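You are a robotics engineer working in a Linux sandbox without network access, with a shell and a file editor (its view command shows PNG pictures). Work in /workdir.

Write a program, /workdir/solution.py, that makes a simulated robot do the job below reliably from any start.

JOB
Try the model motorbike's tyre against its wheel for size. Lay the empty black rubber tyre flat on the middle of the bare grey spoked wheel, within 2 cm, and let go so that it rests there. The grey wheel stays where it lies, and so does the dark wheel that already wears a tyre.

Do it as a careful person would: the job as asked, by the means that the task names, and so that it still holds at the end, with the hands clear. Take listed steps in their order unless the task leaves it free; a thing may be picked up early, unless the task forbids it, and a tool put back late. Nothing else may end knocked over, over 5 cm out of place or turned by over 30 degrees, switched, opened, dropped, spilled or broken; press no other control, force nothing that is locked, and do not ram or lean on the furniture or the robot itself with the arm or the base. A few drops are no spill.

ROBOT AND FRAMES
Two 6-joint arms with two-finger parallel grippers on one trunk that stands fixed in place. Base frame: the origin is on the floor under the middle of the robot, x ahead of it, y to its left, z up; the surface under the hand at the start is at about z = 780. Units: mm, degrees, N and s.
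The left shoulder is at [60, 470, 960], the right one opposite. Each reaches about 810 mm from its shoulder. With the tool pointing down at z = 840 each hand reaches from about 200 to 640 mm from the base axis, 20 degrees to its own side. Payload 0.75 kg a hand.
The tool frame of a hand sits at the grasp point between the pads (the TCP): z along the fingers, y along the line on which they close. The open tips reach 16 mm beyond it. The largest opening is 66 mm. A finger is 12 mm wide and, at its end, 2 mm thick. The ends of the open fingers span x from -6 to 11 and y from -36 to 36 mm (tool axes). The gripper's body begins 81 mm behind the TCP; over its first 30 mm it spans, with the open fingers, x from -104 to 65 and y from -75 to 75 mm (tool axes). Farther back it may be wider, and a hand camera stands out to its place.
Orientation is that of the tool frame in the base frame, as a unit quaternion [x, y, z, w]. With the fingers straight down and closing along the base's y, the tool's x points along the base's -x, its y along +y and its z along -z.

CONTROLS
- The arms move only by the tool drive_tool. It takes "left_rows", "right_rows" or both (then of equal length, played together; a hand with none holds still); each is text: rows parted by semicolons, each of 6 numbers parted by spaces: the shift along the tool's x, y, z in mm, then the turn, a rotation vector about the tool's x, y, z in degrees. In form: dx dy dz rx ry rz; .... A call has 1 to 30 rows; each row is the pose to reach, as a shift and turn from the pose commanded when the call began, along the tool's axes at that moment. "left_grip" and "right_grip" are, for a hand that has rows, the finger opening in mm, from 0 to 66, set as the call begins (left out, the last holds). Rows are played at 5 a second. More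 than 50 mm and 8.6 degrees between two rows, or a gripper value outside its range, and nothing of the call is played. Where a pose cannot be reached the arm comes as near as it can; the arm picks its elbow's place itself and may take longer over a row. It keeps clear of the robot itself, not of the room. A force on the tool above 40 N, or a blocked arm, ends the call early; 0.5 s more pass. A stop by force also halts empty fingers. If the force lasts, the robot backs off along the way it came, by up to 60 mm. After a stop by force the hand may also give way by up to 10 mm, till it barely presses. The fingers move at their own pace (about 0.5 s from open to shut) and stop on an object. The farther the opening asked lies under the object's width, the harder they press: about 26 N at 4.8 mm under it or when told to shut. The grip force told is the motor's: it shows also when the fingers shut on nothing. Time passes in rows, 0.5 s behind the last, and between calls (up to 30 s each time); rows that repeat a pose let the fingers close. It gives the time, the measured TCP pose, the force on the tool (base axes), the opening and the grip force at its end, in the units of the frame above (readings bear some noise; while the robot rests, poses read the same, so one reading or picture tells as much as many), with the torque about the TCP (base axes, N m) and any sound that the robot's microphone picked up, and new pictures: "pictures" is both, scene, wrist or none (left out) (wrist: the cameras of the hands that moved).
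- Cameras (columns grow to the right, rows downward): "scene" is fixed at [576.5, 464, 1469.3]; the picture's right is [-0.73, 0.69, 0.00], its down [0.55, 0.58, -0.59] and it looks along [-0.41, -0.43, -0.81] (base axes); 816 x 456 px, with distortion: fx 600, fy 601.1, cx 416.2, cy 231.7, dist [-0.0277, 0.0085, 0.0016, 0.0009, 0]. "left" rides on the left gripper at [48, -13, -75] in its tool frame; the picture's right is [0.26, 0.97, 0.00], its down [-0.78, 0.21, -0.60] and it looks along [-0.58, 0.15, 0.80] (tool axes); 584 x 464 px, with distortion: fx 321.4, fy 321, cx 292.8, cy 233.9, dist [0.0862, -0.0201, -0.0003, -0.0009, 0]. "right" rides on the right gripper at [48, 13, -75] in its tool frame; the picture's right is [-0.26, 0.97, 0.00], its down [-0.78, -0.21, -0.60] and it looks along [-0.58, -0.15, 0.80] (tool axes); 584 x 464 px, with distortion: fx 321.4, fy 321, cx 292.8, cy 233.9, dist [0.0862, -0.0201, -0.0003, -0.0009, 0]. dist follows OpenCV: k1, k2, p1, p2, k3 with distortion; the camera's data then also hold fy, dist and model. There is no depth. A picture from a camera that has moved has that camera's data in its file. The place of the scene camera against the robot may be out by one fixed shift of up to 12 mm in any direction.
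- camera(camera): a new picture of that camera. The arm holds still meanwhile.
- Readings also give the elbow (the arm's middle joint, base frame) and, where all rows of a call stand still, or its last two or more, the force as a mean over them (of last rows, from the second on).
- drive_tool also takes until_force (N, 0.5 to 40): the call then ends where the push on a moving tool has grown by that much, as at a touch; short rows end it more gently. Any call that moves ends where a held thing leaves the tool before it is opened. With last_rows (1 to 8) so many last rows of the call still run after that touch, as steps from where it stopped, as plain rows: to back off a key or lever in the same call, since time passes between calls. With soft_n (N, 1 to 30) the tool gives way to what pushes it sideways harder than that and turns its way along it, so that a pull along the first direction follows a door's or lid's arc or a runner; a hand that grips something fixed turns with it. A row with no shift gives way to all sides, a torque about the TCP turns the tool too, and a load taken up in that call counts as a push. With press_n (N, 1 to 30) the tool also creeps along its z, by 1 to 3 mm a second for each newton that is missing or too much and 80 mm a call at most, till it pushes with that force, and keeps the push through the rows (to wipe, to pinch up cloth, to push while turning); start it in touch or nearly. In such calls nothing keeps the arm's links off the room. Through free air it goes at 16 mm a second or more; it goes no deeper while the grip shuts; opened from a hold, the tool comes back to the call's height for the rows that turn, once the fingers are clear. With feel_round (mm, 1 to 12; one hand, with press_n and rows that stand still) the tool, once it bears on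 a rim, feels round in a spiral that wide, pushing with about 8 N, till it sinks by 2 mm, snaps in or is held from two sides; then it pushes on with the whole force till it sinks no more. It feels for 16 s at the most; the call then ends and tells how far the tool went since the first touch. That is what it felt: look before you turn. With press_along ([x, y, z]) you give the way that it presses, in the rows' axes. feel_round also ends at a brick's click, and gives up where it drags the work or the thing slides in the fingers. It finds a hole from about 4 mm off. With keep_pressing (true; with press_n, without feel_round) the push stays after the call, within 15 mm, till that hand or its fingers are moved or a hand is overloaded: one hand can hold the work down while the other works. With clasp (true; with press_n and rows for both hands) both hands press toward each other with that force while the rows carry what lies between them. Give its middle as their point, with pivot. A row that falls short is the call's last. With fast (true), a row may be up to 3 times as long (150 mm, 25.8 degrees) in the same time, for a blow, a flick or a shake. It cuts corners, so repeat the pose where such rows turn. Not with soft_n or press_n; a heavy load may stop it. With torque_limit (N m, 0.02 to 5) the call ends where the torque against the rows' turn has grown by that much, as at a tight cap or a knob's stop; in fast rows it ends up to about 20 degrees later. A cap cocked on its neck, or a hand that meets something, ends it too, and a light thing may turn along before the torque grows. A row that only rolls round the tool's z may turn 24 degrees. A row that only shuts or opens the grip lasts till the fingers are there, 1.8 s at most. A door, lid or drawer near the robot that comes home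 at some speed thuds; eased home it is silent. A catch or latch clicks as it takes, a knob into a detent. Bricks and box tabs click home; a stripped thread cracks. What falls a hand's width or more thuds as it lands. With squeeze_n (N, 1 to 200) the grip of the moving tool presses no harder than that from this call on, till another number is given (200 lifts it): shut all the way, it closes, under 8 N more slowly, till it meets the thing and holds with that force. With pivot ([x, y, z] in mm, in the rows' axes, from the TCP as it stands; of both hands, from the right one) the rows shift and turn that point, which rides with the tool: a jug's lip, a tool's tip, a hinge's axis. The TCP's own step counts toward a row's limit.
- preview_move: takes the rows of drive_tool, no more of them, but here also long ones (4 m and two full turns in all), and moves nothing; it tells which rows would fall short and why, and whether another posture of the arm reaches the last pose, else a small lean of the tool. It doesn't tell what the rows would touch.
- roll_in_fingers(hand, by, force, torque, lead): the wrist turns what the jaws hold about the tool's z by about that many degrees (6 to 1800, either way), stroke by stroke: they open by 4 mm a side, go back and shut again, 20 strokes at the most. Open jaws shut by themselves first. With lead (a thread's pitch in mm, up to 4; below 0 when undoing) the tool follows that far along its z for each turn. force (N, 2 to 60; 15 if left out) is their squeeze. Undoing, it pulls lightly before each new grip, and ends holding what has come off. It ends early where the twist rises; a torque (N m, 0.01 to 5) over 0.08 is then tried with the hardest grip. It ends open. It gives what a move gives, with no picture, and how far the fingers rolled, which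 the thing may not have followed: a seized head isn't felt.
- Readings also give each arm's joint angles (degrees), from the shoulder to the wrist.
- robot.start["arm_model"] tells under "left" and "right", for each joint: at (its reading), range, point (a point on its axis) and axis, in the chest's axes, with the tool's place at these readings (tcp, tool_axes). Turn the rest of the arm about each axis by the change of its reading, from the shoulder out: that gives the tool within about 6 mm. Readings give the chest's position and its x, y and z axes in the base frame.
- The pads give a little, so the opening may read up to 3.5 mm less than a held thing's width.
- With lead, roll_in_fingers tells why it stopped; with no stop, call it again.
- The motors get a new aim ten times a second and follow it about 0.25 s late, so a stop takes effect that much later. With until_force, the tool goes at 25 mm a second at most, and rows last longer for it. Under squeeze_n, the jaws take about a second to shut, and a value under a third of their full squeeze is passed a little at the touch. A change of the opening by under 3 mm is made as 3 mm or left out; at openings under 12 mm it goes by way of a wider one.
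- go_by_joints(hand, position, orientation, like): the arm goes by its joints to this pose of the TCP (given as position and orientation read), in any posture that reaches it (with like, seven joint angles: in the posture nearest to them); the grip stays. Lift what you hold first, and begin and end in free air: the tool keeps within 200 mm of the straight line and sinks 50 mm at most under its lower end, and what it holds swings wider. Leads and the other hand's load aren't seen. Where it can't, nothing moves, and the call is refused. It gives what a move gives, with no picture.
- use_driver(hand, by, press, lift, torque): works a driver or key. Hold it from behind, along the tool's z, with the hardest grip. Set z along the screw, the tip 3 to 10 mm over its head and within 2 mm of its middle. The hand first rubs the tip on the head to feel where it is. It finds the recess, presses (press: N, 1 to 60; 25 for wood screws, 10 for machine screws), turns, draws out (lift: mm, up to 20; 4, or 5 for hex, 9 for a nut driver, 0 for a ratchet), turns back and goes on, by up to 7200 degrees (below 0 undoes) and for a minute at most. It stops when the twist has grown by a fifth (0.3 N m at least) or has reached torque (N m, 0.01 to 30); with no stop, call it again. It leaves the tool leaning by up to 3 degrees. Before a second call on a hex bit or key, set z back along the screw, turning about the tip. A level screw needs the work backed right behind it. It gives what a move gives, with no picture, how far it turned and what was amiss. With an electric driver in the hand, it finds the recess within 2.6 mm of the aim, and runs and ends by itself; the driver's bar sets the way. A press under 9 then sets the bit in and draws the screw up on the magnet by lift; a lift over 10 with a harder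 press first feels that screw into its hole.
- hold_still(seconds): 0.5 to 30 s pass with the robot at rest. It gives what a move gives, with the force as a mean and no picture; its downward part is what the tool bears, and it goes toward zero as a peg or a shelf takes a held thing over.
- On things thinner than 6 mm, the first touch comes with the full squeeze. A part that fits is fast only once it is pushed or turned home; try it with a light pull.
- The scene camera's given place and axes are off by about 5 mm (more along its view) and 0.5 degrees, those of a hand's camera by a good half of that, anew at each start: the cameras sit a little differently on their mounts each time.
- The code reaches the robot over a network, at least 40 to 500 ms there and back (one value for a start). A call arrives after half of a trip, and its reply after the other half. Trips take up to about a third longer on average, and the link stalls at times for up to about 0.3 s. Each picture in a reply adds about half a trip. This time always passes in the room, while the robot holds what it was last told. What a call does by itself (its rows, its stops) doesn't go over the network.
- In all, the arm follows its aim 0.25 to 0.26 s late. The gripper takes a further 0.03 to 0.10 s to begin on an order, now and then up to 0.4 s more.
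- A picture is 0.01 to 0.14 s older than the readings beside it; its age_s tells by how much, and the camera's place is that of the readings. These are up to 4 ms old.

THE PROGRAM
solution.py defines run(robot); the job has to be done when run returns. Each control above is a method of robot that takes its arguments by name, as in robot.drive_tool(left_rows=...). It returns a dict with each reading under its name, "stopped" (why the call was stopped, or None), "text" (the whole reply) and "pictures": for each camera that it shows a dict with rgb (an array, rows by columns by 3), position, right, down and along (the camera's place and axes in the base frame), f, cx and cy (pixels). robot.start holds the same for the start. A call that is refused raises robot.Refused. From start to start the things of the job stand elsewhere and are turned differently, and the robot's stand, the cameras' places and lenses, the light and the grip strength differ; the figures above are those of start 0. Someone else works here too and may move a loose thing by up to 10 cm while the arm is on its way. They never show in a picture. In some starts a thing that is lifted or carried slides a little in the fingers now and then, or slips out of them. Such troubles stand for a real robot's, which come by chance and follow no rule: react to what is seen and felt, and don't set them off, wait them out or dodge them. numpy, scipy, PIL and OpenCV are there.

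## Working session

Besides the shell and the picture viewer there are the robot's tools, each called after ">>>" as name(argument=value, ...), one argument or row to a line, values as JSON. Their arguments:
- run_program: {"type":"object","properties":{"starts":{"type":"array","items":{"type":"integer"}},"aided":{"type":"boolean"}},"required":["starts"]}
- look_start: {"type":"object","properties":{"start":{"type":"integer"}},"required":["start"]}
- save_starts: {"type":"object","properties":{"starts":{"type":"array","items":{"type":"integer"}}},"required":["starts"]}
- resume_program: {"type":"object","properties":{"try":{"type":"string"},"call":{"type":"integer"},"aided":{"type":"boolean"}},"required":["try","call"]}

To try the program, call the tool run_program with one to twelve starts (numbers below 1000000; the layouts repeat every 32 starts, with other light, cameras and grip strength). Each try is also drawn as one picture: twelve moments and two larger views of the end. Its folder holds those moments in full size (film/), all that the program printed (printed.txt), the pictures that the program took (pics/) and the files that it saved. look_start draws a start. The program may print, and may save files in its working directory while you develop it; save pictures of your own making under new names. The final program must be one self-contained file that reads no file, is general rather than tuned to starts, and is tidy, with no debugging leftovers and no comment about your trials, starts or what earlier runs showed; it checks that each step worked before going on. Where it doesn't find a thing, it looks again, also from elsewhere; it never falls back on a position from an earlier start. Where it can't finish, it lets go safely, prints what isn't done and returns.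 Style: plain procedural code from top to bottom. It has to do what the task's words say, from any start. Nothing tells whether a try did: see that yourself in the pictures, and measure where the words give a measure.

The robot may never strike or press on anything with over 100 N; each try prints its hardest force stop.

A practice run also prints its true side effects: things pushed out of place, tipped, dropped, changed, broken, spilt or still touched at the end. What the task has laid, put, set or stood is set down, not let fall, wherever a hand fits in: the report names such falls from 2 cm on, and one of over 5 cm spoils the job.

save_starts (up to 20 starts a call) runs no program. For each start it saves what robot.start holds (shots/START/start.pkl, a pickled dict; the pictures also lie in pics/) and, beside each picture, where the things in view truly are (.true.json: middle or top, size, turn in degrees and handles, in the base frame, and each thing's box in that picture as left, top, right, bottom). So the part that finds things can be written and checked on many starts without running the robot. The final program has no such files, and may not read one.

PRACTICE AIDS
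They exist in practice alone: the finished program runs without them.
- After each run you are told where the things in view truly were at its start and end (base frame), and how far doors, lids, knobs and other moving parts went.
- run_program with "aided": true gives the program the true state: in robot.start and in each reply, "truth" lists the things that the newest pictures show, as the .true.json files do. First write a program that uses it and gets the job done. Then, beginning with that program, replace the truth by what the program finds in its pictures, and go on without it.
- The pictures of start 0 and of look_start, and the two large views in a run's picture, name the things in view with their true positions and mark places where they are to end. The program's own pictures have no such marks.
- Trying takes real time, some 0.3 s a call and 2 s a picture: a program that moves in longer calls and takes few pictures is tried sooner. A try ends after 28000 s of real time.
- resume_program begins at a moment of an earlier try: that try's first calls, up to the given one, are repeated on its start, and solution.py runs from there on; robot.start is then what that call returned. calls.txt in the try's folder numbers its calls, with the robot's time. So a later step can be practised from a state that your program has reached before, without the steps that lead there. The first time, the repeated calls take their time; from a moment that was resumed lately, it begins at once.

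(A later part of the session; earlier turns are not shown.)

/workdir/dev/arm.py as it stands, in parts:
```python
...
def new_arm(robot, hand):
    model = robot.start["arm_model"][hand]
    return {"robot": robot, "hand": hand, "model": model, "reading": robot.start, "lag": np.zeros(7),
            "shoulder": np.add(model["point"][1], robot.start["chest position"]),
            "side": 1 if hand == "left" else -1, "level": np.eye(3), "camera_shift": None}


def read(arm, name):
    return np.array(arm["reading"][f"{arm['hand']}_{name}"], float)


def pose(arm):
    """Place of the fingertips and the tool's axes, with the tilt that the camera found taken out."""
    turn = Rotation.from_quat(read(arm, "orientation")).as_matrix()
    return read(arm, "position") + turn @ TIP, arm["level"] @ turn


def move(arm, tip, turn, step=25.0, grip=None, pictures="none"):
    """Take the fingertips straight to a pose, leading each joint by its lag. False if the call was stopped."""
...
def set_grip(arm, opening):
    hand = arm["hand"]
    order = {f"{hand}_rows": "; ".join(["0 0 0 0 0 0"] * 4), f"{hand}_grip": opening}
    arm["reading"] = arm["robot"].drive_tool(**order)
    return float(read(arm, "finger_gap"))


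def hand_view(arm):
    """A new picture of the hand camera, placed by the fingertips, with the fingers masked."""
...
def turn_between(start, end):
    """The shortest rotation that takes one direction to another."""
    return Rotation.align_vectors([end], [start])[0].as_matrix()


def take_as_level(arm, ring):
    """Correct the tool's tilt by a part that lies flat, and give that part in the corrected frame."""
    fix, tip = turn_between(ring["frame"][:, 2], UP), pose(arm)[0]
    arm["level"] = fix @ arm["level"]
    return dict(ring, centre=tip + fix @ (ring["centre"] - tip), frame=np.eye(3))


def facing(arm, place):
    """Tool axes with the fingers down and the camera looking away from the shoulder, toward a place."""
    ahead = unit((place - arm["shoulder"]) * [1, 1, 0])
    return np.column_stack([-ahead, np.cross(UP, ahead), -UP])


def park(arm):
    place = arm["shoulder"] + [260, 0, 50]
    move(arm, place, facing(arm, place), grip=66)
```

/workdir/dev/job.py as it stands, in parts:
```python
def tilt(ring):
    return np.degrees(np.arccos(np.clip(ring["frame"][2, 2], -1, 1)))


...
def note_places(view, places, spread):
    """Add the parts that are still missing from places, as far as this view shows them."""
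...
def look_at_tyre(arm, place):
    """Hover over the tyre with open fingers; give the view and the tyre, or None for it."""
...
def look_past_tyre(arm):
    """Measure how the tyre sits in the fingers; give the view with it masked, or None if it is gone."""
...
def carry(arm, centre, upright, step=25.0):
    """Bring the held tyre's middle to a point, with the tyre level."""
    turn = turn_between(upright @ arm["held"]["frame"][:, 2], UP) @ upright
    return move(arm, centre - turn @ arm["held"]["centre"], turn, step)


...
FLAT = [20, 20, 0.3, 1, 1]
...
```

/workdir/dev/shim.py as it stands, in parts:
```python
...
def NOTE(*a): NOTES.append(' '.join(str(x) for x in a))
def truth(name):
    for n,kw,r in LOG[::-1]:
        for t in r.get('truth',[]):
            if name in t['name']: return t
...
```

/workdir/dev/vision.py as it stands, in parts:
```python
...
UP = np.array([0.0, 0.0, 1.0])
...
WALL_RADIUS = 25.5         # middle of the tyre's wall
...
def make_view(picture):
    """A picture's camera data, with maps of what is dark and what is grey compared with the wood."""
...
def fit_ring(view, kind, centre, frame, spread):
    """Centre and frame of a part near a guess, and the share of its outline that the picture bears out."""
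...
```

View /workdir/pics/w.png

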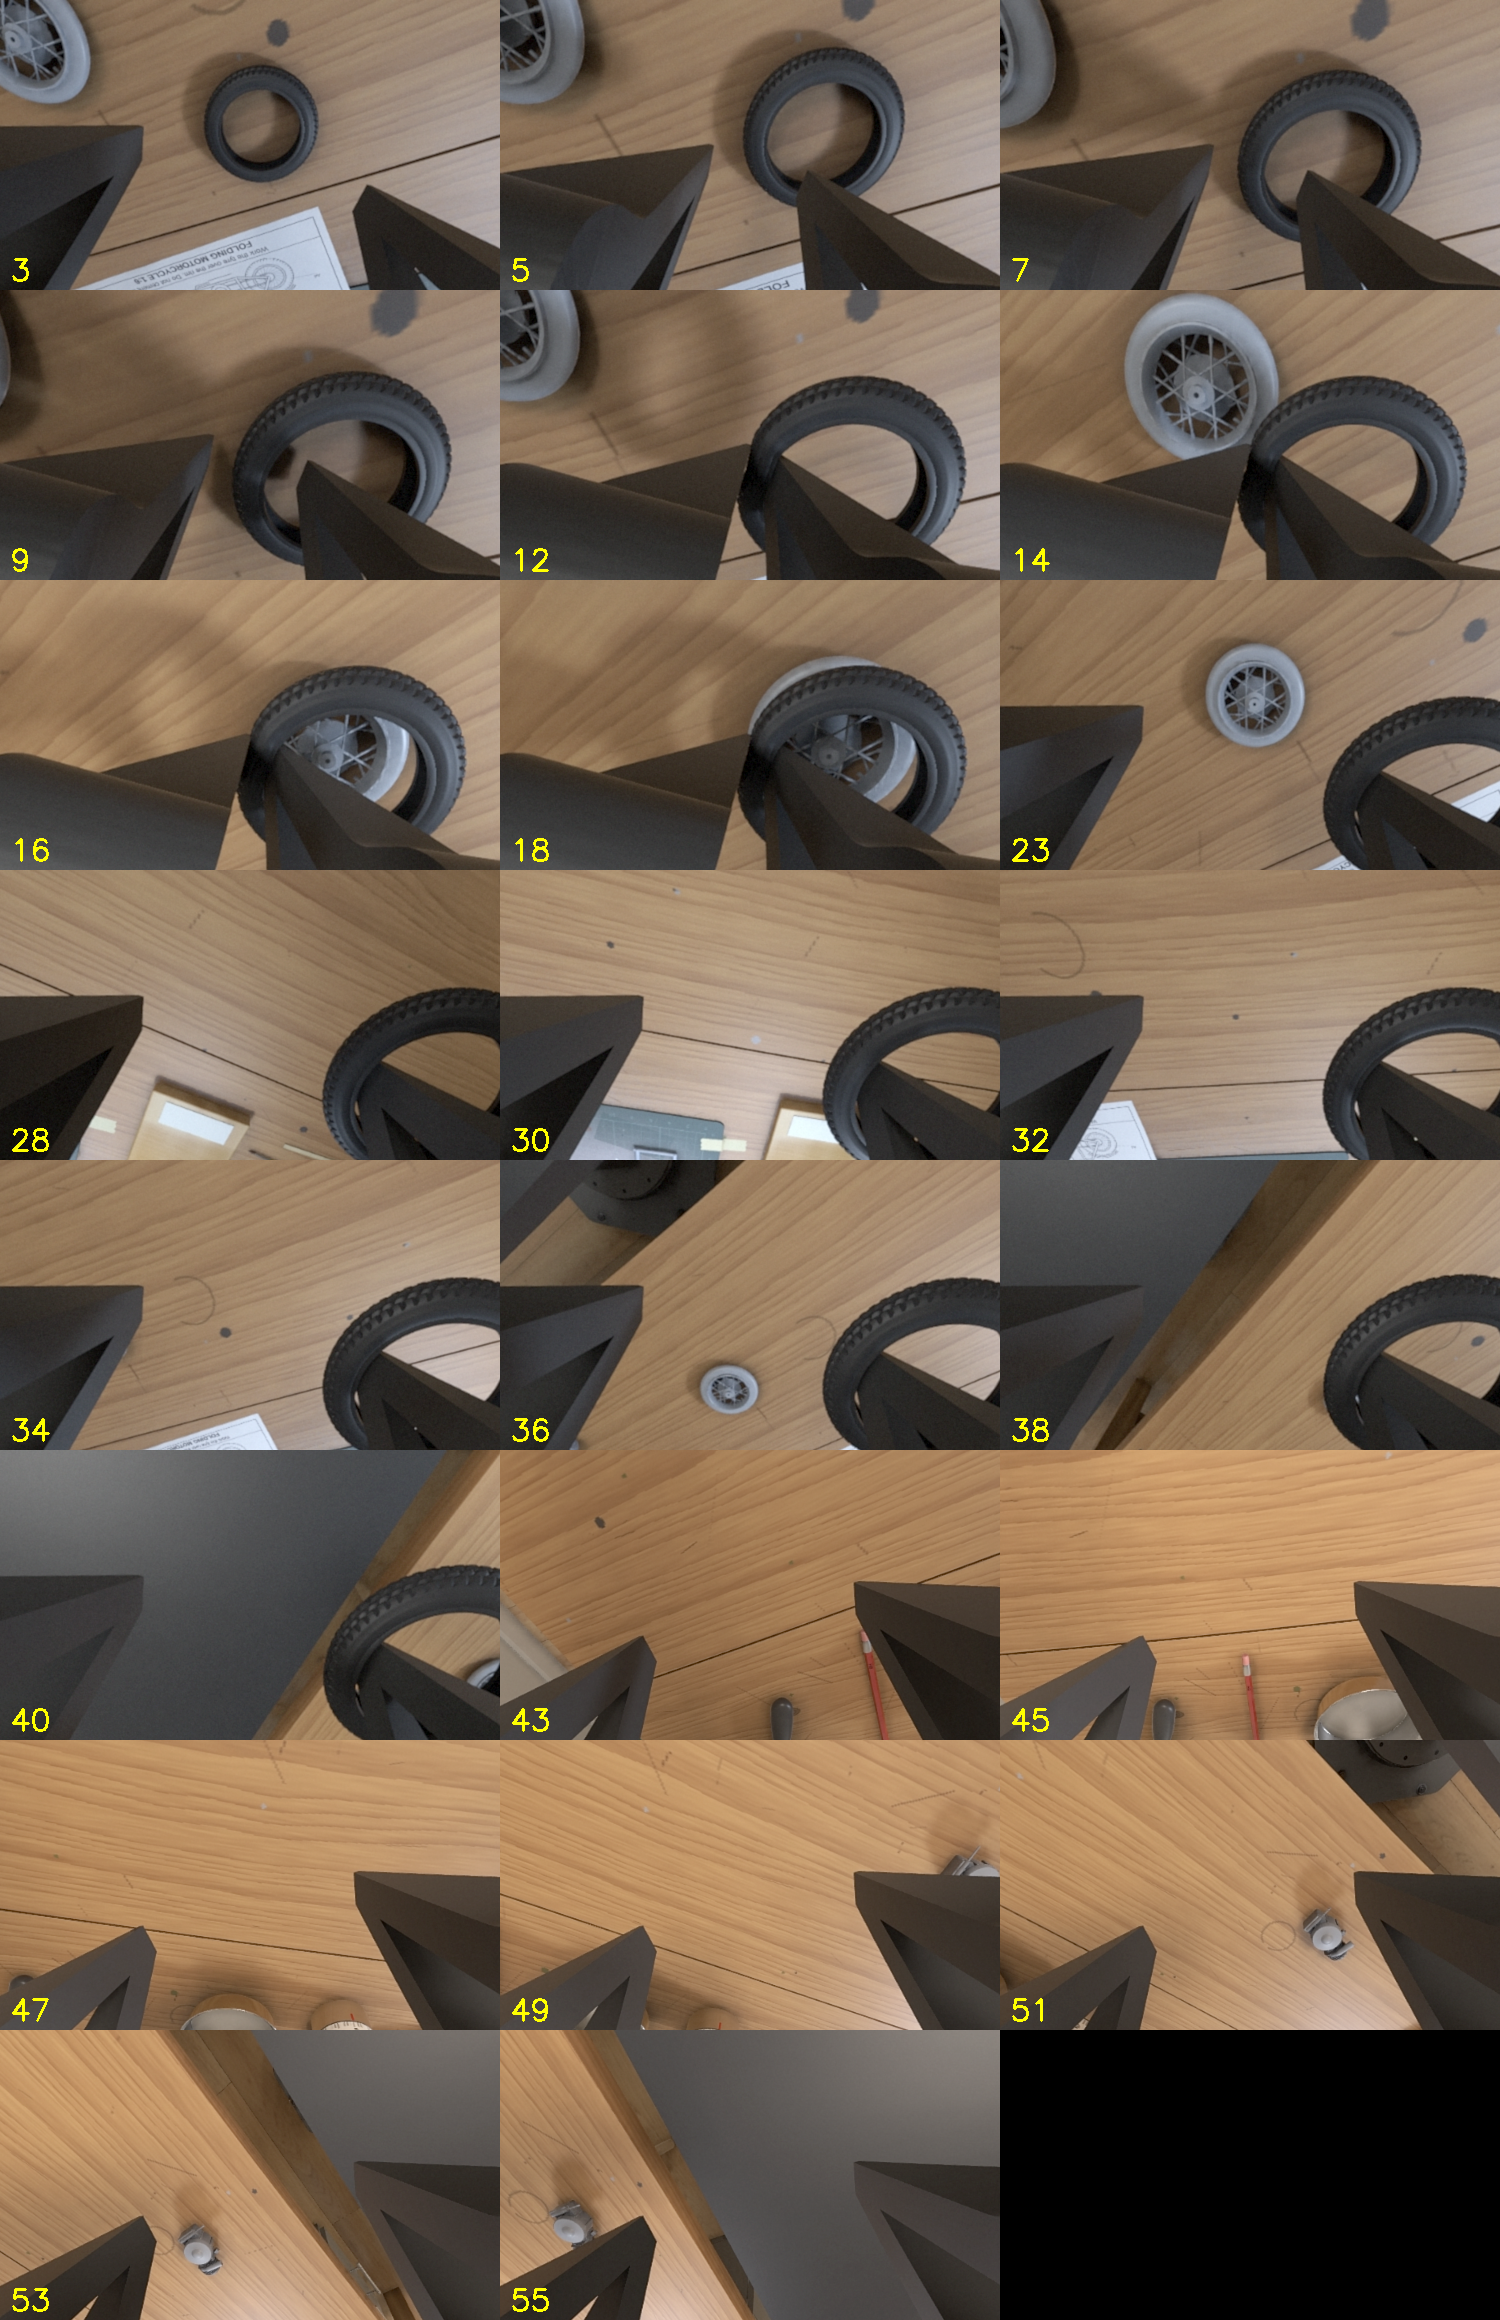

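```bash
cd /workdir/dev && cat > z.py <<'E'
import sys,pickle,cv2,numpy as np
L=pickle.load(open(f'../runs/{sys.argv[1]}/log.pkl','rb'))
x0,y0,x1,y1=map(int,sys.argv[2].split(','))
ims=[]
for i in map(int,sys.argv[3:]):
    p=L[i][2]['pictures']; p=p.get('left') or p.get('right') or p.get('scene')
    im=((p['rgb'][y0:y1,x0:x1,::-1]/255.)**.55*255).astype(np.uint8)
    s=700/(x1-x0)
    im=cv2.resize(im,None,fx=s,fy=s,interpolation=cv2.INTER_CUBIC); cv2.putText(im,str(i),(10,40),0,1,(0,255,255),2); ims.append(im)
while len(ims)%2: ims.append(ims[0]*0)
cv2.imwrite('../pics/w.png',np.vstack([np.hstack(ims[i:i+2]) for i in range(0,len(ims),2)]))
E
python z.py 005_start5 260,70,584,340 14 28
python - <<'E'
import pickle,numpy as np
for s in (1,2,3,4,5,6):
    L=pickle.load(open(f'/workdir/runs/005_start{s}/log.pkl','rb'))
    print('start',s)
    for i in (9,10,11,19,20,21):
        n,kw,r=L[i]
        t=[t for t in r.get('truth',[]) if 'rubber' in t['name']]
        print(' ',i,n,r.get('left_position'),r.get('left_finger_gap'),r.get('left_gripper_force'),t and (t[0]['centre'],[c[2] for c in t[0]['corners']]))
E
```

```text
start 1
  9 camera None None None ([440.0, 300.0, 787.0], [787.0, 787.0, 787.0, 787.0])
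  10 drive_tool [437.1, 274.8, 797.5] 7.3 33.1 ([441.0, 301.0, 787.0], [788.0, 787.0, 787.0, 787.0])
  11 drive_tool [437.2, 272.7, 835.4] 7.0 32.8 ([442.0, 299.0, 825.0], [826.0, 826.0, 825.0, 825.0])
  19 drive_tool [348.5, 59.1, 812.1] 7.0 33.1 ([365.0, 81.0, 802.0], [804.0, 802.0, 801.0, 802.0])
  20 drive_tool [348.5, 60.1, 810.1] 24.1 0.1 ([369.0, 83.0, 799.0], [797.0, 796.0, 801.0, 801.0])
  21 drive_tool [349.2, 59.6, 855.4] 24.1 0.1 ([369.0, 83.0, 799.0], [797.0, 796.0, 801.0, 801.0])
start 2
  9 camera None None None ([440.0, 250.0, 787.0], [787.0, 787.0, 787.0, 787.0])
  10 drive_tool [429.8, 226.5, 799.7] 6.7 33.0 ([440.0, 249.0, 789.0], [791.0, 791.0, 787.0, 786.0])
  11 drive_tool [431.0, 226.4, 832.4] 6.7 33.8 ([442.0, 250.0, 822.0], [825.0, 825.0, 819.0, 819.0])
  19 drive_tool [371.6, 147.7, 814.8] 6.7 32.9 ([386.0, 167.0, 801.0], [802.0, 801.0, 800.0, 801.0])
  20 drive_tool [371.5, 147.9, 814.3] 23.5 0.0 ([389.0, 169.0, 799.0], [797.0, 799.0, 801.0, 799.0])
  21 drive_tool [373.0, 148.0, 859.1] 23.5 0.1 ([389.0, 169.0, 799.0], [797.0, 799.0, 801.0, 799.0])
start 3
  9 camera None None None ([440.0, 200.0, 787.0], [787.0, 787.0, 787.0, 787.0])
  10 drive_tool [431.7, 177.5, 797.6] 7.2 23.6 ([441.0, 200.0, 789.0], [792.0, 792.0, 787.0, 787.0])
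  11 drive_tool [432.2, 177.5, 831.2] 7.2 24.2 ([441.0, 200.0, 823.0], [826.0, 826.0, 820.0, 820.0])
  19 drive_tool [412.0, 40.4, 810.1] 7.2 24.3 ([427.0, 59.0, 802.0], [803.0, 803.0, 801.0, 801.0])
  20 drive_tool [412.0, 41.0, 808.1] 24.1 0.1 ([430.0, 62.0, 799.0], [798.0, 797.0, 800.0, 801.0])
  21 drive_tool [411.0, 41.1, 849.2] 24.1 0.1 ([430.0, 62.0, 799.0], [798.0, 797.0, 800.0, 801.0])
start 4
  9 camera None None None ([440.0, 200.0, 787.0], [787.0, 787.0, 787.0, 787.0])
  10 drive_tool [432.5, 177.8, 798.4] 7.1 32.4 ([441.0, 200.0, 788.0], [789.0, 789.0, 787.0, 787.0])
  11 drive_tool [432.2, 177.5, 831.6] 6.9 32.9 ([441.0, 200.0, 821.0], [823.0, 822.0, 820.0, 820.0])
  19 drive_tool [368.0, 53.8, 814.6] 6.9 32.6 ([383.0, 72.0, 803.0], [805.0, 804.0, 802.0, 803.0])
  20 drive_tool [368.3, 54.0, 814.5] 23.9 0.1 ([385.0, 72.0, 799.0], [797.0, 800.0, 802.0, 798.0])
  21 drive_tool [367.9, 55.7, 854.8] 23.9 0.0 ([385.0, 72.0, 799.0], [797.0, 800.0, 802.0, 798.0])
start 5
  9 camera None None None ([440.0, 200.0, 787.0], [787.0, 787.0, 787.0, 787.0])
  10 drive_tool [431.7, 178.6, 799.0] 6.9 33.2 ([441.0, 201.0, 789.0], [792.0, 791.0, 786.0, 787.0])
  11 drive_tool [431.9, 177.4, 833.9] 6.6 32.9 ([441.0, 199.0, 824.0], [827.0, 827.0, 821.0, 821.0])
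  19 drive_tool [352.3, 92.5, 813.4] 6.6 32.4 ([367.0, 110.0, 801.0], [801.0, 800.0, 800.0, 801.0])
  20 drive_tool [351.9, 92.6, 813.0] 23.8 0.0 ([372.0, 114.0, 800.0], [801.0, 801.0, 800.0, 799.0])
  21 drive_tool [350.8, 92.0, 858.6] 23.8 0.0 ([370.0, 113.0, 846.0], [847.0, 847.0, 845.0, 845.0])
start 6
  9 camera None None None ([440.0, 200.0, 787.0], [787.0, 787.0, 787.0, 787.0])
  10 drive_tool [429.2, 177.7, 800.1] 6.5 32.3 ([441.0, 199.0, 790.0], [793.0, 792.0, 787.0, 787.0])
  11 drive_tool [429.4, 178.0, 833.6] 6.5 32.6 ([442.0, 200.0, 823.0], [826.0, 825.0, 820.0, 821.0])
  19 drive_tool [359.8, 62.4, 818.3] 6.5 33.0 ([376.0, 80.0, 803.0], [805.0, 803.0, 802.0, 804.0])
  20 drive_tool [359.9, 62.5, 818.2] 24.5 0.1 ([382.0, 85.0, 802.0], [803.0, 801.0, 802.0, 803.0])
  21 drive_tool [361.0, 62.3, 861.2] 24.5 0.1 ([383.0, 85.0, 845.0], [846.0, 844.0, 845.0, 846.0])
```

View /workdir/pics/w.png

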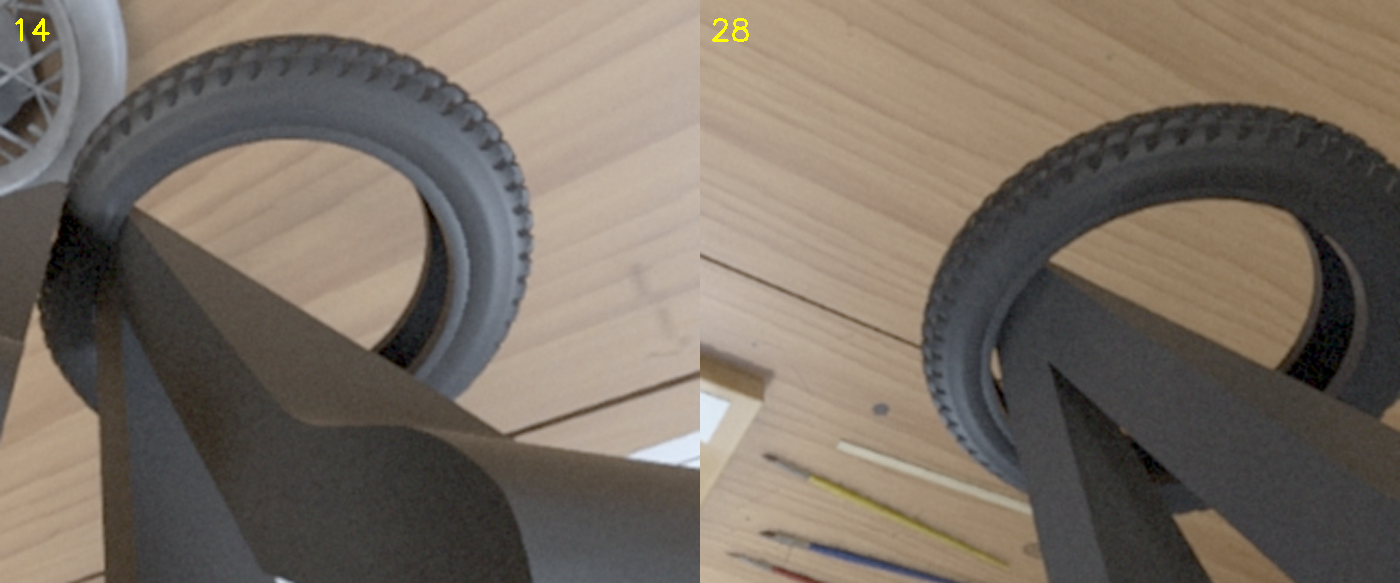

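```bash
cd /workdir/dev && cat > exp1.py <<'E'


def run(robot):
    arms = [new_arm(robot, hand) for hand in ("left", "right")]
    places = {}
    note_places(make_view(robot.start["pictures"]["scene"]), places, FLAT)
    arm = arms[0]
    park(arms[1])
    view, tyre = look_at_tyre(arm, places.pop("tyre"))
    upright = facing(arm, tyre["centre"])
    first = True
    for squeeze, depth in ((4,3.5),(7,3.5),(10,3.5),(14,3.5),(4,5),(7,5),(10,5),(14,5),(7,1)):
        for height in ((40, 18, -depth) if first else (12, -depth)):
            if height > 0 and tilt(tyre) < 7:
                tyre = take_as_level(arm, tyre)
            turn = turn_between(UP, tyre["frame"][:, 2]) @ upright
            move(arm, tyre["centre"] + turn @ [0, -WALL_RADIUS, -height], turn, step=10, grip=28)
            tyre = fit_ring(hand_view(arm), "tyre", tyre["centre"], tyre["frame"], [10, 10, 10, 3, 3])
        first = False
        tip, turn = pose(arm)
        miss = (tyre["centre"] - tip) @ turn - [0, WALL_RADIUS, -depth]
        T = lambda: (truth('rubber tyre')['centre'], [c[2] for c in truth('rubber tyre')['corners']], read(arm,'finger_gap'), read(arm,'gripper_force'))
        NOTE('SQUEEZE', squeeze, depth, 'miss', miss, T())
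        arm["reading"] = robot.drive_tool(left_rows="; ".join(["0 0 0 0 0 0"] * 4), left_grip=0, squeeze_n=squeeze)
        NOTE('  shut', T())
        move(arm, tip + 30 * UP, turn, step=10)
        NOTE('  up', T())
        robot.hold_still(seconds=5)
        NOTE('  5s', T())
        arm["held"] = {"centre": np.array([0, WALL_RADIUS, -depth]), "frame": np.diag([-1.0, 1, -1])}
        look_past_tyre(arm)
        carry(arm, tyre["centre"] + 4 * UP, upright, step=5)
        NOTE('  down', T())
        set_grip(arm, 24)
        NOTE('  open', T())
E
cat vision.py arm.py job.py exp1.py shim.py > ../solution.py
```

```text
(no output)
```

>>> run_program(
  starts=[5],
  aided=true,
)

```text
start 5: the program ran to its end; ended at 165 s after 95 calls; force stops 0; side effects: none; picture: runs/006_start5/film.png
truly, at the start (base frame, mm): black rubber tyre middle [440.0, 200.0, 787.0]; grey spoked wheel middle [366.0, 111.0, 787.0], turned -5.0 degrees; grey model engine middle [318.0, -92.0, 793.0], turned -90.0 degrees; timer dial middle [575.0, -235.0, 828.0], turned to 0.0 degrees (shut 0.0, open 355.0); black computer mouse middle [630.0, -119.0, 801.0], turned -87.0 degrees; kitchen timer middle [575.0, -235.0, 797.0], turned -90.0 degrees; left mouse button middle [653.0, -100.0, 810.0], turned to -0.0 degrees (shut 0.0, open 2.0); right mouse button middle [656.0, -135.0, 810.0], turned to -0.0 degrees (shut 0.0, open 2.0); scroll wheel middle [662.0, -118.0, 802.0], turned to 0.0 degrees (shut 0.0, open 360.0); steel tweezers middle [654.0, 62.0, 788.0], turned 43.0 degrees; tweezer leg middle [652.0, 52.0, 788.0], turned to -0.0 degrees (shut 0.0, open 6.0); instruction sheet middle [657.0, 125.0, 783.0], its own corners [[502.0, 218.0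, 780.0], [517.0, 11.0, 780.0], [811.0, 32.0, 783.0], [797.0, 239.0, 784.0]], 100% lying open; wooden display base middle [610.0, 540.0, 789.0], turned -90.0 degrees; narrow sprue middle [698.0, 357.0, 787.0], turned -90.0 degrees; steel parts dish middle [595.0, -355.0, 801.0], turned -90.0 degrees; blue sprue nippers middle [759.0, -81.0, 787.0], turned -90.0 degrees
truly, at the end (base frame, mm): black rubber tyre middle [442.0, 220.0, 787.0]; grey spoked wheel middle [366.0, 111.0, 787.0], turned -5.0 degrees; tiny black bracket middle [642.0, 118.0, 785.0], turned -85.0 degrees; instruction sheet middle [657.0, 125.0, 783.0], its own corners [[502.0, 218.0, 780.0], [517.0, 11.0, 780.0], [811.0, 32.0, 783.0], [797.0, 239.0, 784.0]], 100% lying open; steel tweezers middle [654.0, 62.0, 788.0], turned 43.0 degrees; tweezer leg middle [652.0, 52.0, 788.0], turned to -0.0 degrees (shut 0.0, open 6.0); grey model engine middle [318.0, -92.0, 793.0], turned -90.0 degrees; pencil middle [600.0, -475.0, 784.0], turned -2.0 degrees; black computer mouse middle [630.0, -119.0, 801.0], turned -87.0 degrees; steel parts dish middle [595.0, -355.0, 801.0], turned -90.0 degrees; timer dial middle [575.0, -235.0, 828.0], turned to 0.0 degrees (shut 0.0, open 355.0); kitchen timer middle [575.0, -235.0, 797.0], turned -90.0 degrees; magnifying glass middle [650.0, -600.0, 789.0], turned -20.0 degrees
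truly, parts that move: timer dial turns from 0 (shut) to 355 (open) degrees: 0 at the start, 0 to 0 on the way, 0 at the end; left mouse button turns from 0 (shut) to 2 (open) degrees: -0 at the start, -0 to -0 on the way, -0 at the end; right mouse button turns from 0 (shut) to 2 (open) degrees: -0 at the start, -0 to -0 on the way, -0 at the end; scroll wheel turns from 0 (shut) to 360 (open) degrees: 0 at the start, 0 to 0 on the way, 0 at the end; tweezer leg turns from 0 (shut) to 6 (open) degrees: -0 at the start, -0 to -0 on the way, -0 at the end
```

```bash
cd /workdir/dev && grep -v ' held ' ../runs/006_start5/notes.txt | sed 's/array//g; s/\.0\b//g'
```

```text
3 hover tip [424.6 207.8 874.6] err [ 1.6  5.  -2.1] tilt [ 0.9 -2.7] sup 0.94 lvl [0. 0.] true [440, 200, 787]
SQUEEZE 4 3.5 miss [ 0.2 -1.2  0.4] ([440, 200, 787], [787, 787, 787, 787], (28.1), (0.1))
  shut ([441, 202, 787], [787, 787, 787, 787], (9.9), (6.2))
  up ([443, 199, 818], [818, 818, 818, 818], (9.9), (5.5))
  5s ([445, 199, 820], [821, 820, 820, 820], (9.9), (5.5))
      inhand [-2.1 26.2 -7.3] [0.7 0. ] 9.9
  down ([439, 200, 788], [788, 788, 787, 787], (9.9), (5.8))
  open ([439, 201, 787], [787, 787, 787, 787], (23.8), (0.1))
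SQUEEZE 7 3.5 miss [ 0.7 -1.4  0.1] ([439, 201, 787], [787, 787, 787, 787], (27.7), (0.))
  shut ([440, 202, 787], [787, 787, 787, 787], (9.6), (6.7))
  up ([440, 200, 820], [820, 820, 820, 820], (9.6), (6.7))
  5s ([442, 200, 822], [822, 822, 822, 823], (9.6), (6.7))
      inhand [-1.9 25.6 -7.1] [0.5 1.2] 9.6
  down ([438, 202, 787], [787, 788, 787, 787], (9.6), (6.5))
  open ([438, 203, 787], [787, 787, 787, 787], (23.8), (0.))
SQUEEZE 10 3.5 miss [ 1.1 -0.8  1.1] ([438, 203, 787], [787, 787, 787, 787], (27.7), (0.1))
  shut ([440, 204, 788], [789, 790, 787, 786], (8.2), (12.1))
  up ([442, 201, 820], [822, 822, 819, 818], (8.2), (12.))
  5s ([442, 200, 823], [824, 824, 821, 821], (8.2), (12.))
      inhand [-0.5 25.3 -8.1] [-0.6 -3.9] 8.2
  down ([438, 205, 790], [790, 790, 790, 789], (8.2), (11.9))
  open ([441, 207, 787], [787, 787, 787, 787], (24.1), (0.1))
SQUEEZE 14 3.5 miss [ 1.3  0.3 -0.5] ([441, 207, 787], [787, 787, 787, 787], (28.1), (0.2))
  shut ([445, 206, 788], [790, 789, 787, 787], (8.2), (15.8))
  up ([443, 208, 817], [818, 819, 816, 816], (8.2), (15.4))
  5s ([444, 207, 820], [821, 821, 818, 818], (8.2), (15.4))
      inhand [-1.7 25.9 -7.9] [ 0.2 -3.6] 8.2
  down ([440, 209, 791], [791, 791, 791, 790], (8.2), (15.7))
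  open ([444, 210, 787], [787, 787, 787, 787], (24.1), (0.))
SQUEEZE 4 5 miss [ 0.3  0.6 -0.7] ([444, 210, 787], [787, 787, 787, 787], (28.1), (0.1))
  shut ([445, 211, 787], [787, 786, 787, 787], (10.2), (6.))
  up ([444, 207, 816], [815, 813, 816, 817], (10.2), (5.2))
  5s ([444, 205, 818], [818, 815, 819, 820], (10.2), (5.2))
      inhand [-0.9 25.5 -7.5] [2.4 6.2] 10.2
  down ([443, 212, 788], [790, 790, 787, 786], (10.2), (4.9))
  open ([450, 220, 787], [787, 787, 787, 787], (23.8), (0.1))
SQUEEZE 7 5 miss [-0.3  0.6  1.8] ([443, 209, 787], [787, 787, 787, 787], (27.7), (0.1))
  shut ([443, 210, 787], [787, 787, 787, 787], (8.9), (13.1))
  up ([445, 208, 817], [817, 817, 817, 817], (8.9), (12.4))
  5s ([447, 207, 819], [820, 819, 819, 820], (8.9), (12.4))
      inhand [-2.8 25.8 -7.4] [-0.4 -0.4] 8.9
  down ([442, 209, 789], [790, 789, 789, 790], (8.9), (12.1))
  open ([443, 211, 787], [787, 787, 787, 787], (23.8), (0.))
SQUEEZE 10 5 miss [-1.  -1.1 -1.5] ([443, 211, 787], [787, 787, 787, 787], (28.1), (0.1))
  shut ([447, 217, 787], [787, 787, 787, 787], (10.2), (8.3))
  up ([442, 205, 813], [812, 812, 815, 815], (8.6), (15.))
  5s ([443, 204, 817], [816, 815, 818, 818], (8.6), (15.))
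      inhand [-2.5 24.5 -8. ] [0.3 3.4] 8.6
  down ([441, 213, 788], [788, 788, 787, 787], (8.6), (15.))
  open ([443, 216, 787], [787, 787, 787, 787], (23.8), (0.1))
SQUEEZE 14 5 miss [-1.5 -0.   2. ] ([443, 216, 787], [787, 787, 787, 787], (27.7), (0.1))
  shut ([443, 217, 787], [788, 787, 787, 787], (8.2), (15.4))
  up ([444, 214, 818], [818, 818, 817, 817], (8.2), (15.3))
  5s ([444, 212, 820], [821, 820, 819, 820], (8.2), (15.3))
      inhand [-3.3 24.4 -7.5] [ 0.6 -2.7] 8.2
  down ([443, 218, 790], [790, 790, 790, 790], (8.2), (15.3))
  open ([444, 220, 787], [787, 787, 787, 787], (24.4), (0.2))
SQUEEZE 7 1 miss [-1.4  0.2  1. ] ([444, 220, 787], [787, 787, 787, 787], (28.4), (0.1))
  shut ([443, 221, 790], [792, 793, 787, 786], (8.2), (8.3))
  up ([444, 220, 822], [825, 826, 819, 819], (8.2), (9.))
  5s ([445, 219, 825], [828, 828, 822, 821], (8.2), (9.))
      inhand [-2.3 25.2 -7.8] [-0.2 -9.2] 8.2
  down ([442, 220, 789], [789, 789, 789, 789], (8.2), (9.1))
  open ([442, 220, 787], [787, 787, 787, 787], (24.1), (0.1))
```

```bash
cd /workdir/dev && cat > lg.py <<'E'
import pickle,numpy as np,sys
L=pickle.load(open(f'/workdir/runs/{sys.argv[1]}/log.pkl','rb'))
for i in range(int(sys.argv[2]),min(len(L),int(sys.argv[3])+1)):
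    n,kw,r=L[i]
    t=[t for t in r.get('truth',[]) if 'rubber' in t['name']]; w=[t for t in r.get('truth',[]) if 'spoked' in t['name']]
    print(i,n[:5],r.get('clock'),r.get('left_position'),r.get('left_contact_force'),r.get('left_finger_gap'),r.get('left_gripper_force'),t and (t[0]['centre'],[c[2] for c in t[0]['corners']]),w and (w[0]['centre'],w[0]['tilt']))
E
python lg.py 006_start5 42 62 | sed 's/\.0\b//g'; python z.py 006_start5 180,50,584,340 47 51 55 57
```

```text
42 hold_ 75.5 [434.7, 185, 830.4] [3.2, -2.9, -6.8] 8.2 15.6 ([444, 207, 820], [821, 821, 818, 818]) ([366, 111, 787], 0)
43 camer None None None None None ([444, 207, 820], [821, 821, 818, 818]) ([366, 111, 787], 0)
44 drive 77.8 [430, 187.4, 802.7] [2.8, -3, 4.7] 8.2 15.7 ([440, 209, 791], [791, 791, 791, 790]) ([366, 111, 787], 0)
45 drive 79.8 [430, 187.7, 802.5] [2.2, -0.7, -0.1] 24.1 0 ([444, 210, 787], [787, 787, 787, 787]) ([366, 111, 787], 0)
46 drive 81 [433.7, 185.9, 812.7] [-1.1, 2.8, -8.7] 28.1 0 ([444, 210, 787], [787, 787, 787, 787]) ([366, 111, 787], 0)
47 camer None None None None None ([444, 210, 787], [787, 787, 787, 787]) ([366, 111, 787], 0)
48 drive 82.4 [434.5, 187, 797.2] [2.1, -2.7, 5.2] 28.1 0.1 ([444, 210, 787], [787, 787, 787, 787]) ([366, 111, 787], 0)
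49 camer None None None None None ([444, 210, 787], [787, 787, 787, 787]) ([366, 111, 787], 0)
50 drive 85.3 [435.5, 188.7, 796.8] [-2.2, 1.8, 7.1] 10.2 6 ([445, 211, 787], [787, 786, 787, 787]) ([366, 111, 787], 0)
51 drive 86.9 [434.1, 184.6, 827.2] [-0.2, 1.2, -9.1] 10.2 5.2 ([444, 207, 816], [815, 813, 816, 817]) ([366, 111, 787], 0)
52 hold_ 92.4 [434.9, 183.6, 829.6] [2.2, -1.3, -7.5] 10.2 5.4 ([444, 205, 818], [818, 815, 819, 820]) ([366, 111, 787], 0)
53 camer None None None None None ([444, 205, 818], [817, 815, 819, 820]) ([366, 111, 787], 0)
54 drive 94.9 [434.5, 188.7, 797.9] [-13.2, 11.5, 2.5] 10.2 4.9 ([443, 212, 788], [790, 790, 787, 786]) ([366, 111, 787], 0)
55 drive 96.9 [436.8, 191.6, 798.5] [2.4, 0.8, 1.9] 23.8 0.1 ([450, 220, 787], [787, 787, 787, 787]) ([366, 111, 787], 0)
56 drive 98 [430.1, 184.2, 812.8] [14.4, -12.8, -3.7] 27.7 0.1 ([443, 209, 787], [787, 787, 787, 787]) ([366, 111, 787], 0)
57 camer None None None None None ([443, 209, 787], [787, 787, 787, 787]) ([366, 111, 787], 0)
58 drive 99.5 [433, 186.8, 799.6] [2.6, -3.2, 5.1] 27.7 0.1 ([443, 209, 787], [787, 787, 787, 787]) ([366, 111, 787], 0)
59 camer None None None None None ([443, 209, 787], [787, 787, 787, 787]) ([366, 111, 787], 0)
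60 drive 102.4 [432.3, 188.1, 797.7] [-1.4, -0.1, 5.7] 8.9 13.1 ([443, 210, 787], [787, 787, 787, 787]) ([366, 111, 787], 0)
61 drive 104 [434.9, 186.1, 828.2] [-2.3, 1.8, -8.4] 8.9 12.4 ([445, 208, 817], [817, 817, 817, 817]) ([366, 111, 787], 0)
62 hold_ 109.5 [436.5, 185.9, 830.5] [1.6, -1.3, -7] 8.9 12.2 ([447, 207, 819], [820, 819, 819, 820]) ([366, 111, 787], 0)Traceback (most recent call last):
  File "/workdir/dev/z.py", line 7, in <module>
    im=((p['rgb'][y0:y1,x0:x1,::-1]/255.)**.55*255).astype(np.uint8)
         ~^^^^^^^
TypeError: 'NoneType' object is not subscriptable
```

View /workdir/pics/w.png

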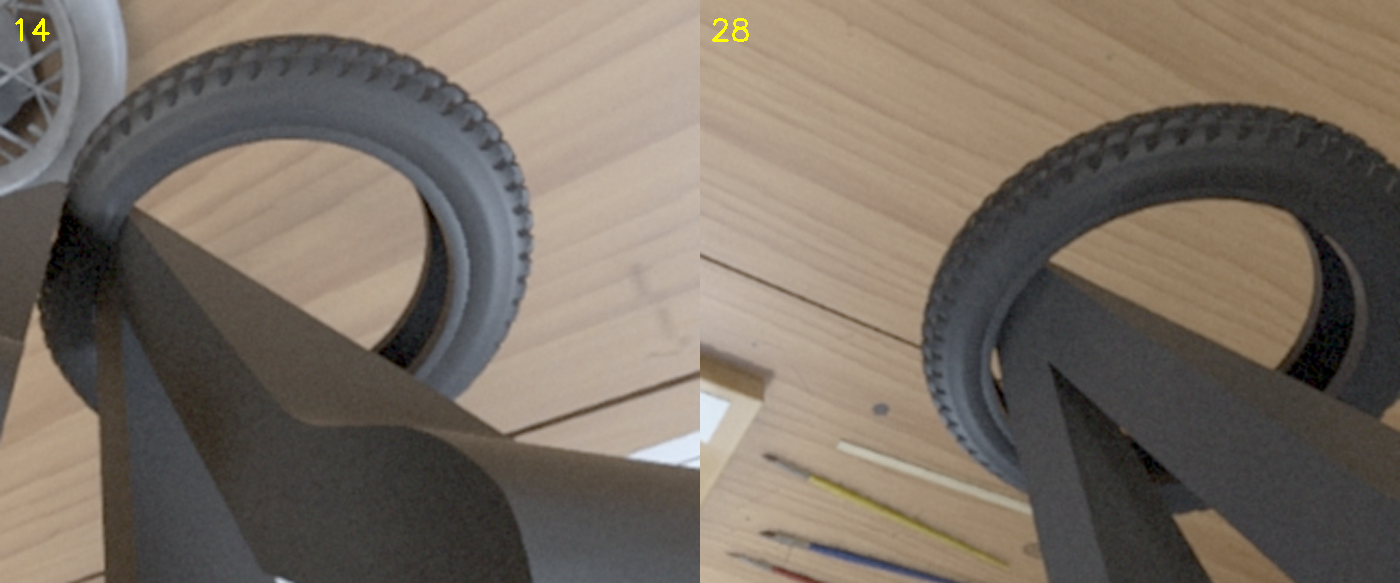

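```bash
cd /workdir/dev && grep ' held ' ../runs/006_start5/notes.txt | sed 's/array//g; s/\.0\b//g'; python lg.py 006_start5 8 26 | sed 's/\.0\b//g' | cut -c1-120; python - <<'E'
import pickle,numpy as np
L=pickle.load(open('/workdir/runs/006_start5/log.pkl','rb'))
print(L[10][2]['text'])
print(L[10][2]['truth'][0])
E
```

```text
13 held tip [429.1 180.6 813.3] err [0.6 2.  0.4] tilt [-0.5  0.8] sup 0.46 lvl [-1.4  1.8] true [445, 199, 820]
23 held tip [426.6 181.7 815.5] err [0.9 1.7 0.5] tilt [0.5 1.2] sup 0.45 lvl [-1.6  1.7] true [442, 200, 822]
33 held tip [428.4 182.1 814.7] err [ 1.4  2.5 -0.4] tilt [-1.9 -3.1] sup 0.45 lvl [-1.6  1.9] true [442, 200, 823]
43 held tip [429.1 188.8 812.3] err [ 1.4  2.1 -0.1] tilt [-1.5 -2.7] sup 0.44 lvl [-1.5  1.5] true [444, 207, 820]
53 held tip [430.1 187.5 811.4] err [1.6 2.8 0.6] tilt [2.  6.9] sup 0.45 lvl [-1.2  1.8] true [444, 205, 818]
63 held tip [430.9 189.  812.4] err [ 1.   1.6 -0.5] tilt [0.4 0. ] sup 0.42 lvl [-1.1  1.9] true [447, 207, 820]
73 held tip [428.2 186.9 809. ] err [ 1.5  1.6 -0.3] tilt [2.4 3.4] sup 0.43 lvl [-1.2  1.9] true [443, 204, 817]
83 held tip [428.7 196.  812.7] err [ 1.4  2.2 -0.1] tilt [-1.4 -1.4] sup 0.40 lvl [-1.5  1.6] true [444, 212, 820]
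93 held tip [430.4 201.2 817.2] err [ 1.6  1.8 -0.2] tilt [-4.8 -7.2] sup 0.47 lvl [-1.4  2. ] true [445, 219, 825]
8 drive 12.7 [431.7, 178.7, 799.5] [3.1, -4.1, 5.4] 28.1 0.1 ([440, 200, 787], [787, 787, 787, 787]) ([366, 111, 787], 0
9 camer None None None None None ([440, 200, 787], [787, 787, 787, 787]) ([366, 111, 787], 0)
10 drive 15.6 [431, 179.5, 797.6] [3.1, -4.3, 5.5] 9.9 6.2 ([441, 202, 787], [787, 787, 787, 787]) ([366, 111, 787], 0)
11 drive 17.2 [433.1, 177.7, 829.1] [-1.9, 1.5, -7.7] 9.9 5.5 ([443, 199, 818], [818, 818, 818, 818]) ([366, 111, 787], 
12 hold_ 22.8 [434.8, 177, 831.3] [2.9, -1.3, -6.9] 9.9 5.8 ([445, 199, 820], [821, 820, 820, 820]) ([366, 111, 787], 0)
13 camer None None None None None ([445, 199, 820], [821, 820, 820, 820]) ([366, 111, 787], 0)
14 drive 25.2 [428.6, 178, 798.5] [4.2, -1.4, 5.7] 9.9 5.8 ([439, 200, 788], [788, 788, 787, 787]) ([366, 111, 787], 0)
15 drive 27.6 [428.7, 178.2, 798.3] [2, -2.2, 1.7] 23.8 0.1 ([439, 201, 787], [787, 787, 787, 787]) ([366, 111, 787], 0)
16 drive 28.8 [431.3, 179.8, 813.9] [-1.9, 1.1, -8.2] 27.7 0 ([439, 201, 787], [787, 787, 787, 787]) ([366, 111, 787], 0
17 camer None None None None None ([439, 201, 787], [787, 787, 787, 787]) ([366, 111, 787], 0)
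18 drive 30.3 [431, 179.8, 799.2] [1.9, -1.5, 3.9] 27.7 0 ([439, 201, 787], [787, 787, 787, 787]) ([366, 111, 787], 0)
19 camer None None None None None ([439, 201, 787], [787, 787, 787, 787]) ([366, 111, 787], 0)
20 drive 33.1 [429.8, 179.8, 798] [2.8, -1.9, 5.2] 9.6 6.7 ([440, 202, 787], [787, 787, 787, 787]) ([366, 111, 787], 0)
21 drive 34.9 [430.8, 178.7, 831.3] [-1.3, 1, -8.9] 9.6 6.7 ([440, 200, 820], [820, 820, 820, 820]) ([366, 111, 787], 0)
22 hold_ 40.5 [432.1, 177.9, 833.9] [-1.6, 1.2, -8] 9.6 6.8 ([442, 200, 822], [822, 822, 822, 823]) ([366, 111, 787], 0)
23 camer None None None None None ([442, 200, 822], [822, 822, 822, 823]) ([366, 111, 787], 0)
24 drive 42.9 [428.2, 179.6, 798.2] [0.5, 1.2, 5.7] 9.6 6.5 ([438, 202, 787], [787, 788, 787, 787]) ([366, 111, 787], 0)
25 drive 45.4 [428.3, 179.8, 798] [2.6, -1.4, 0] 23.8 0 ([438, 203, 787], [787, 787, 787, 787]) ([366, 111, 787], 0)
26 drive 46.5 [429.2, 176.7, 814.7] [-1.9, 1.1, -8] 27.7 0.1 ([438, 203, 787], [787, 787, 787, 787]) ([366, 111, 787], 0
clock: 15.6
left_position: [431.0, 179.5, 797.6]
left_orientation: [0.298, 0.954, 0.004, -0.02]
left_contact_force: [3.1, -4.3, 5.5]
left_mean force: [1.49, -1.84, 4.39]
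left_moment: [0.25, 0.35, 0.08]
left_finger_gap: 9.9
left_gripper_force: 6.2
left_joint angles: [37.9, 37.2, 0.0, 86.3, 0.4, 58.8, 3.0]
left_elbow: [241.0, 328.9, 1162.9]
right_position: [323.2, -470.9, 1024.2]
right_orientation: [0.0, 1.0, 0.01, -0.001]
right_contact_force: [8.9, 0.8, -0.1]
right_mean force: [8.57, 0.69, 0.09]
right_moment: [-0.06, -0.18, 0.02]
right_finger_gap: 66.0
right_gripper_force: 0.1
right_joint angles: [-1.0, -17.6, 0.0, 115.2, 1.1, 82.5, -1.3]
right_elbow: [26.0, -469.1, 1263.8]
left joints allow a turn about the tool's z of: [170.0, -170.0]
chest position: [-0.0, -0.1, 959.9]
chest axes: [[1.0, 0.0, 0.0001], [0.0, 1.0, 0.0], [-0.0001, 0.0, 1.0]]
{'name': 'black rubber tyre', 'centre': [441.0, 202.0, 787.0], 'corners': [[472.0, 207.0, 787.0], [436.0, 232.0, 787.0], [410.0, 196.0, 787.0], [446.0, 171.0, 787.0]], 'top_z': 793.0}
```

```bash
cd /workdir/dev && cat > z2.py <<'E'
import sys,pickle,cv2,numpy as np
x0,y0,x1,y1=map(int,sys.argv[1].split(','))
ims=[]
for a in sys.argv[2:]:
    run,i=a.split(':'); L=pickle.load(open(f'../runs/{run}/log.pkl','rb'))
    p=L[int(i)][2]['pictures']; p=p.get('left') or p.get('right') or p.get('scene')
    im=((p['rgb'][y0:y1,x0:x1,::-1]/255.)**.7*255).astype(np.uint8)
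    s=480/(x1-x0)
    im=cv2.resize(im,None,fx=s,fy=s,interpolation=cv2.INTER_CUBIC); cv2.putText(im,a,(10,20),0,.7,(0,255,255),2); ims.append(im)
while len(ims)%3: ims.append(ims[0]*0)
cv2.imwrite('../pics/w.png',np.vstack([np.hstack(ims[i:i+3]) for i in range(0,len(ims),3)]))
E
python z2.py 190,30,410,220 005_start1:23 005_start2:23 005_start3:23 005_start4:23 005_start5:23 005_start4:3
```

```text
(no output)
```

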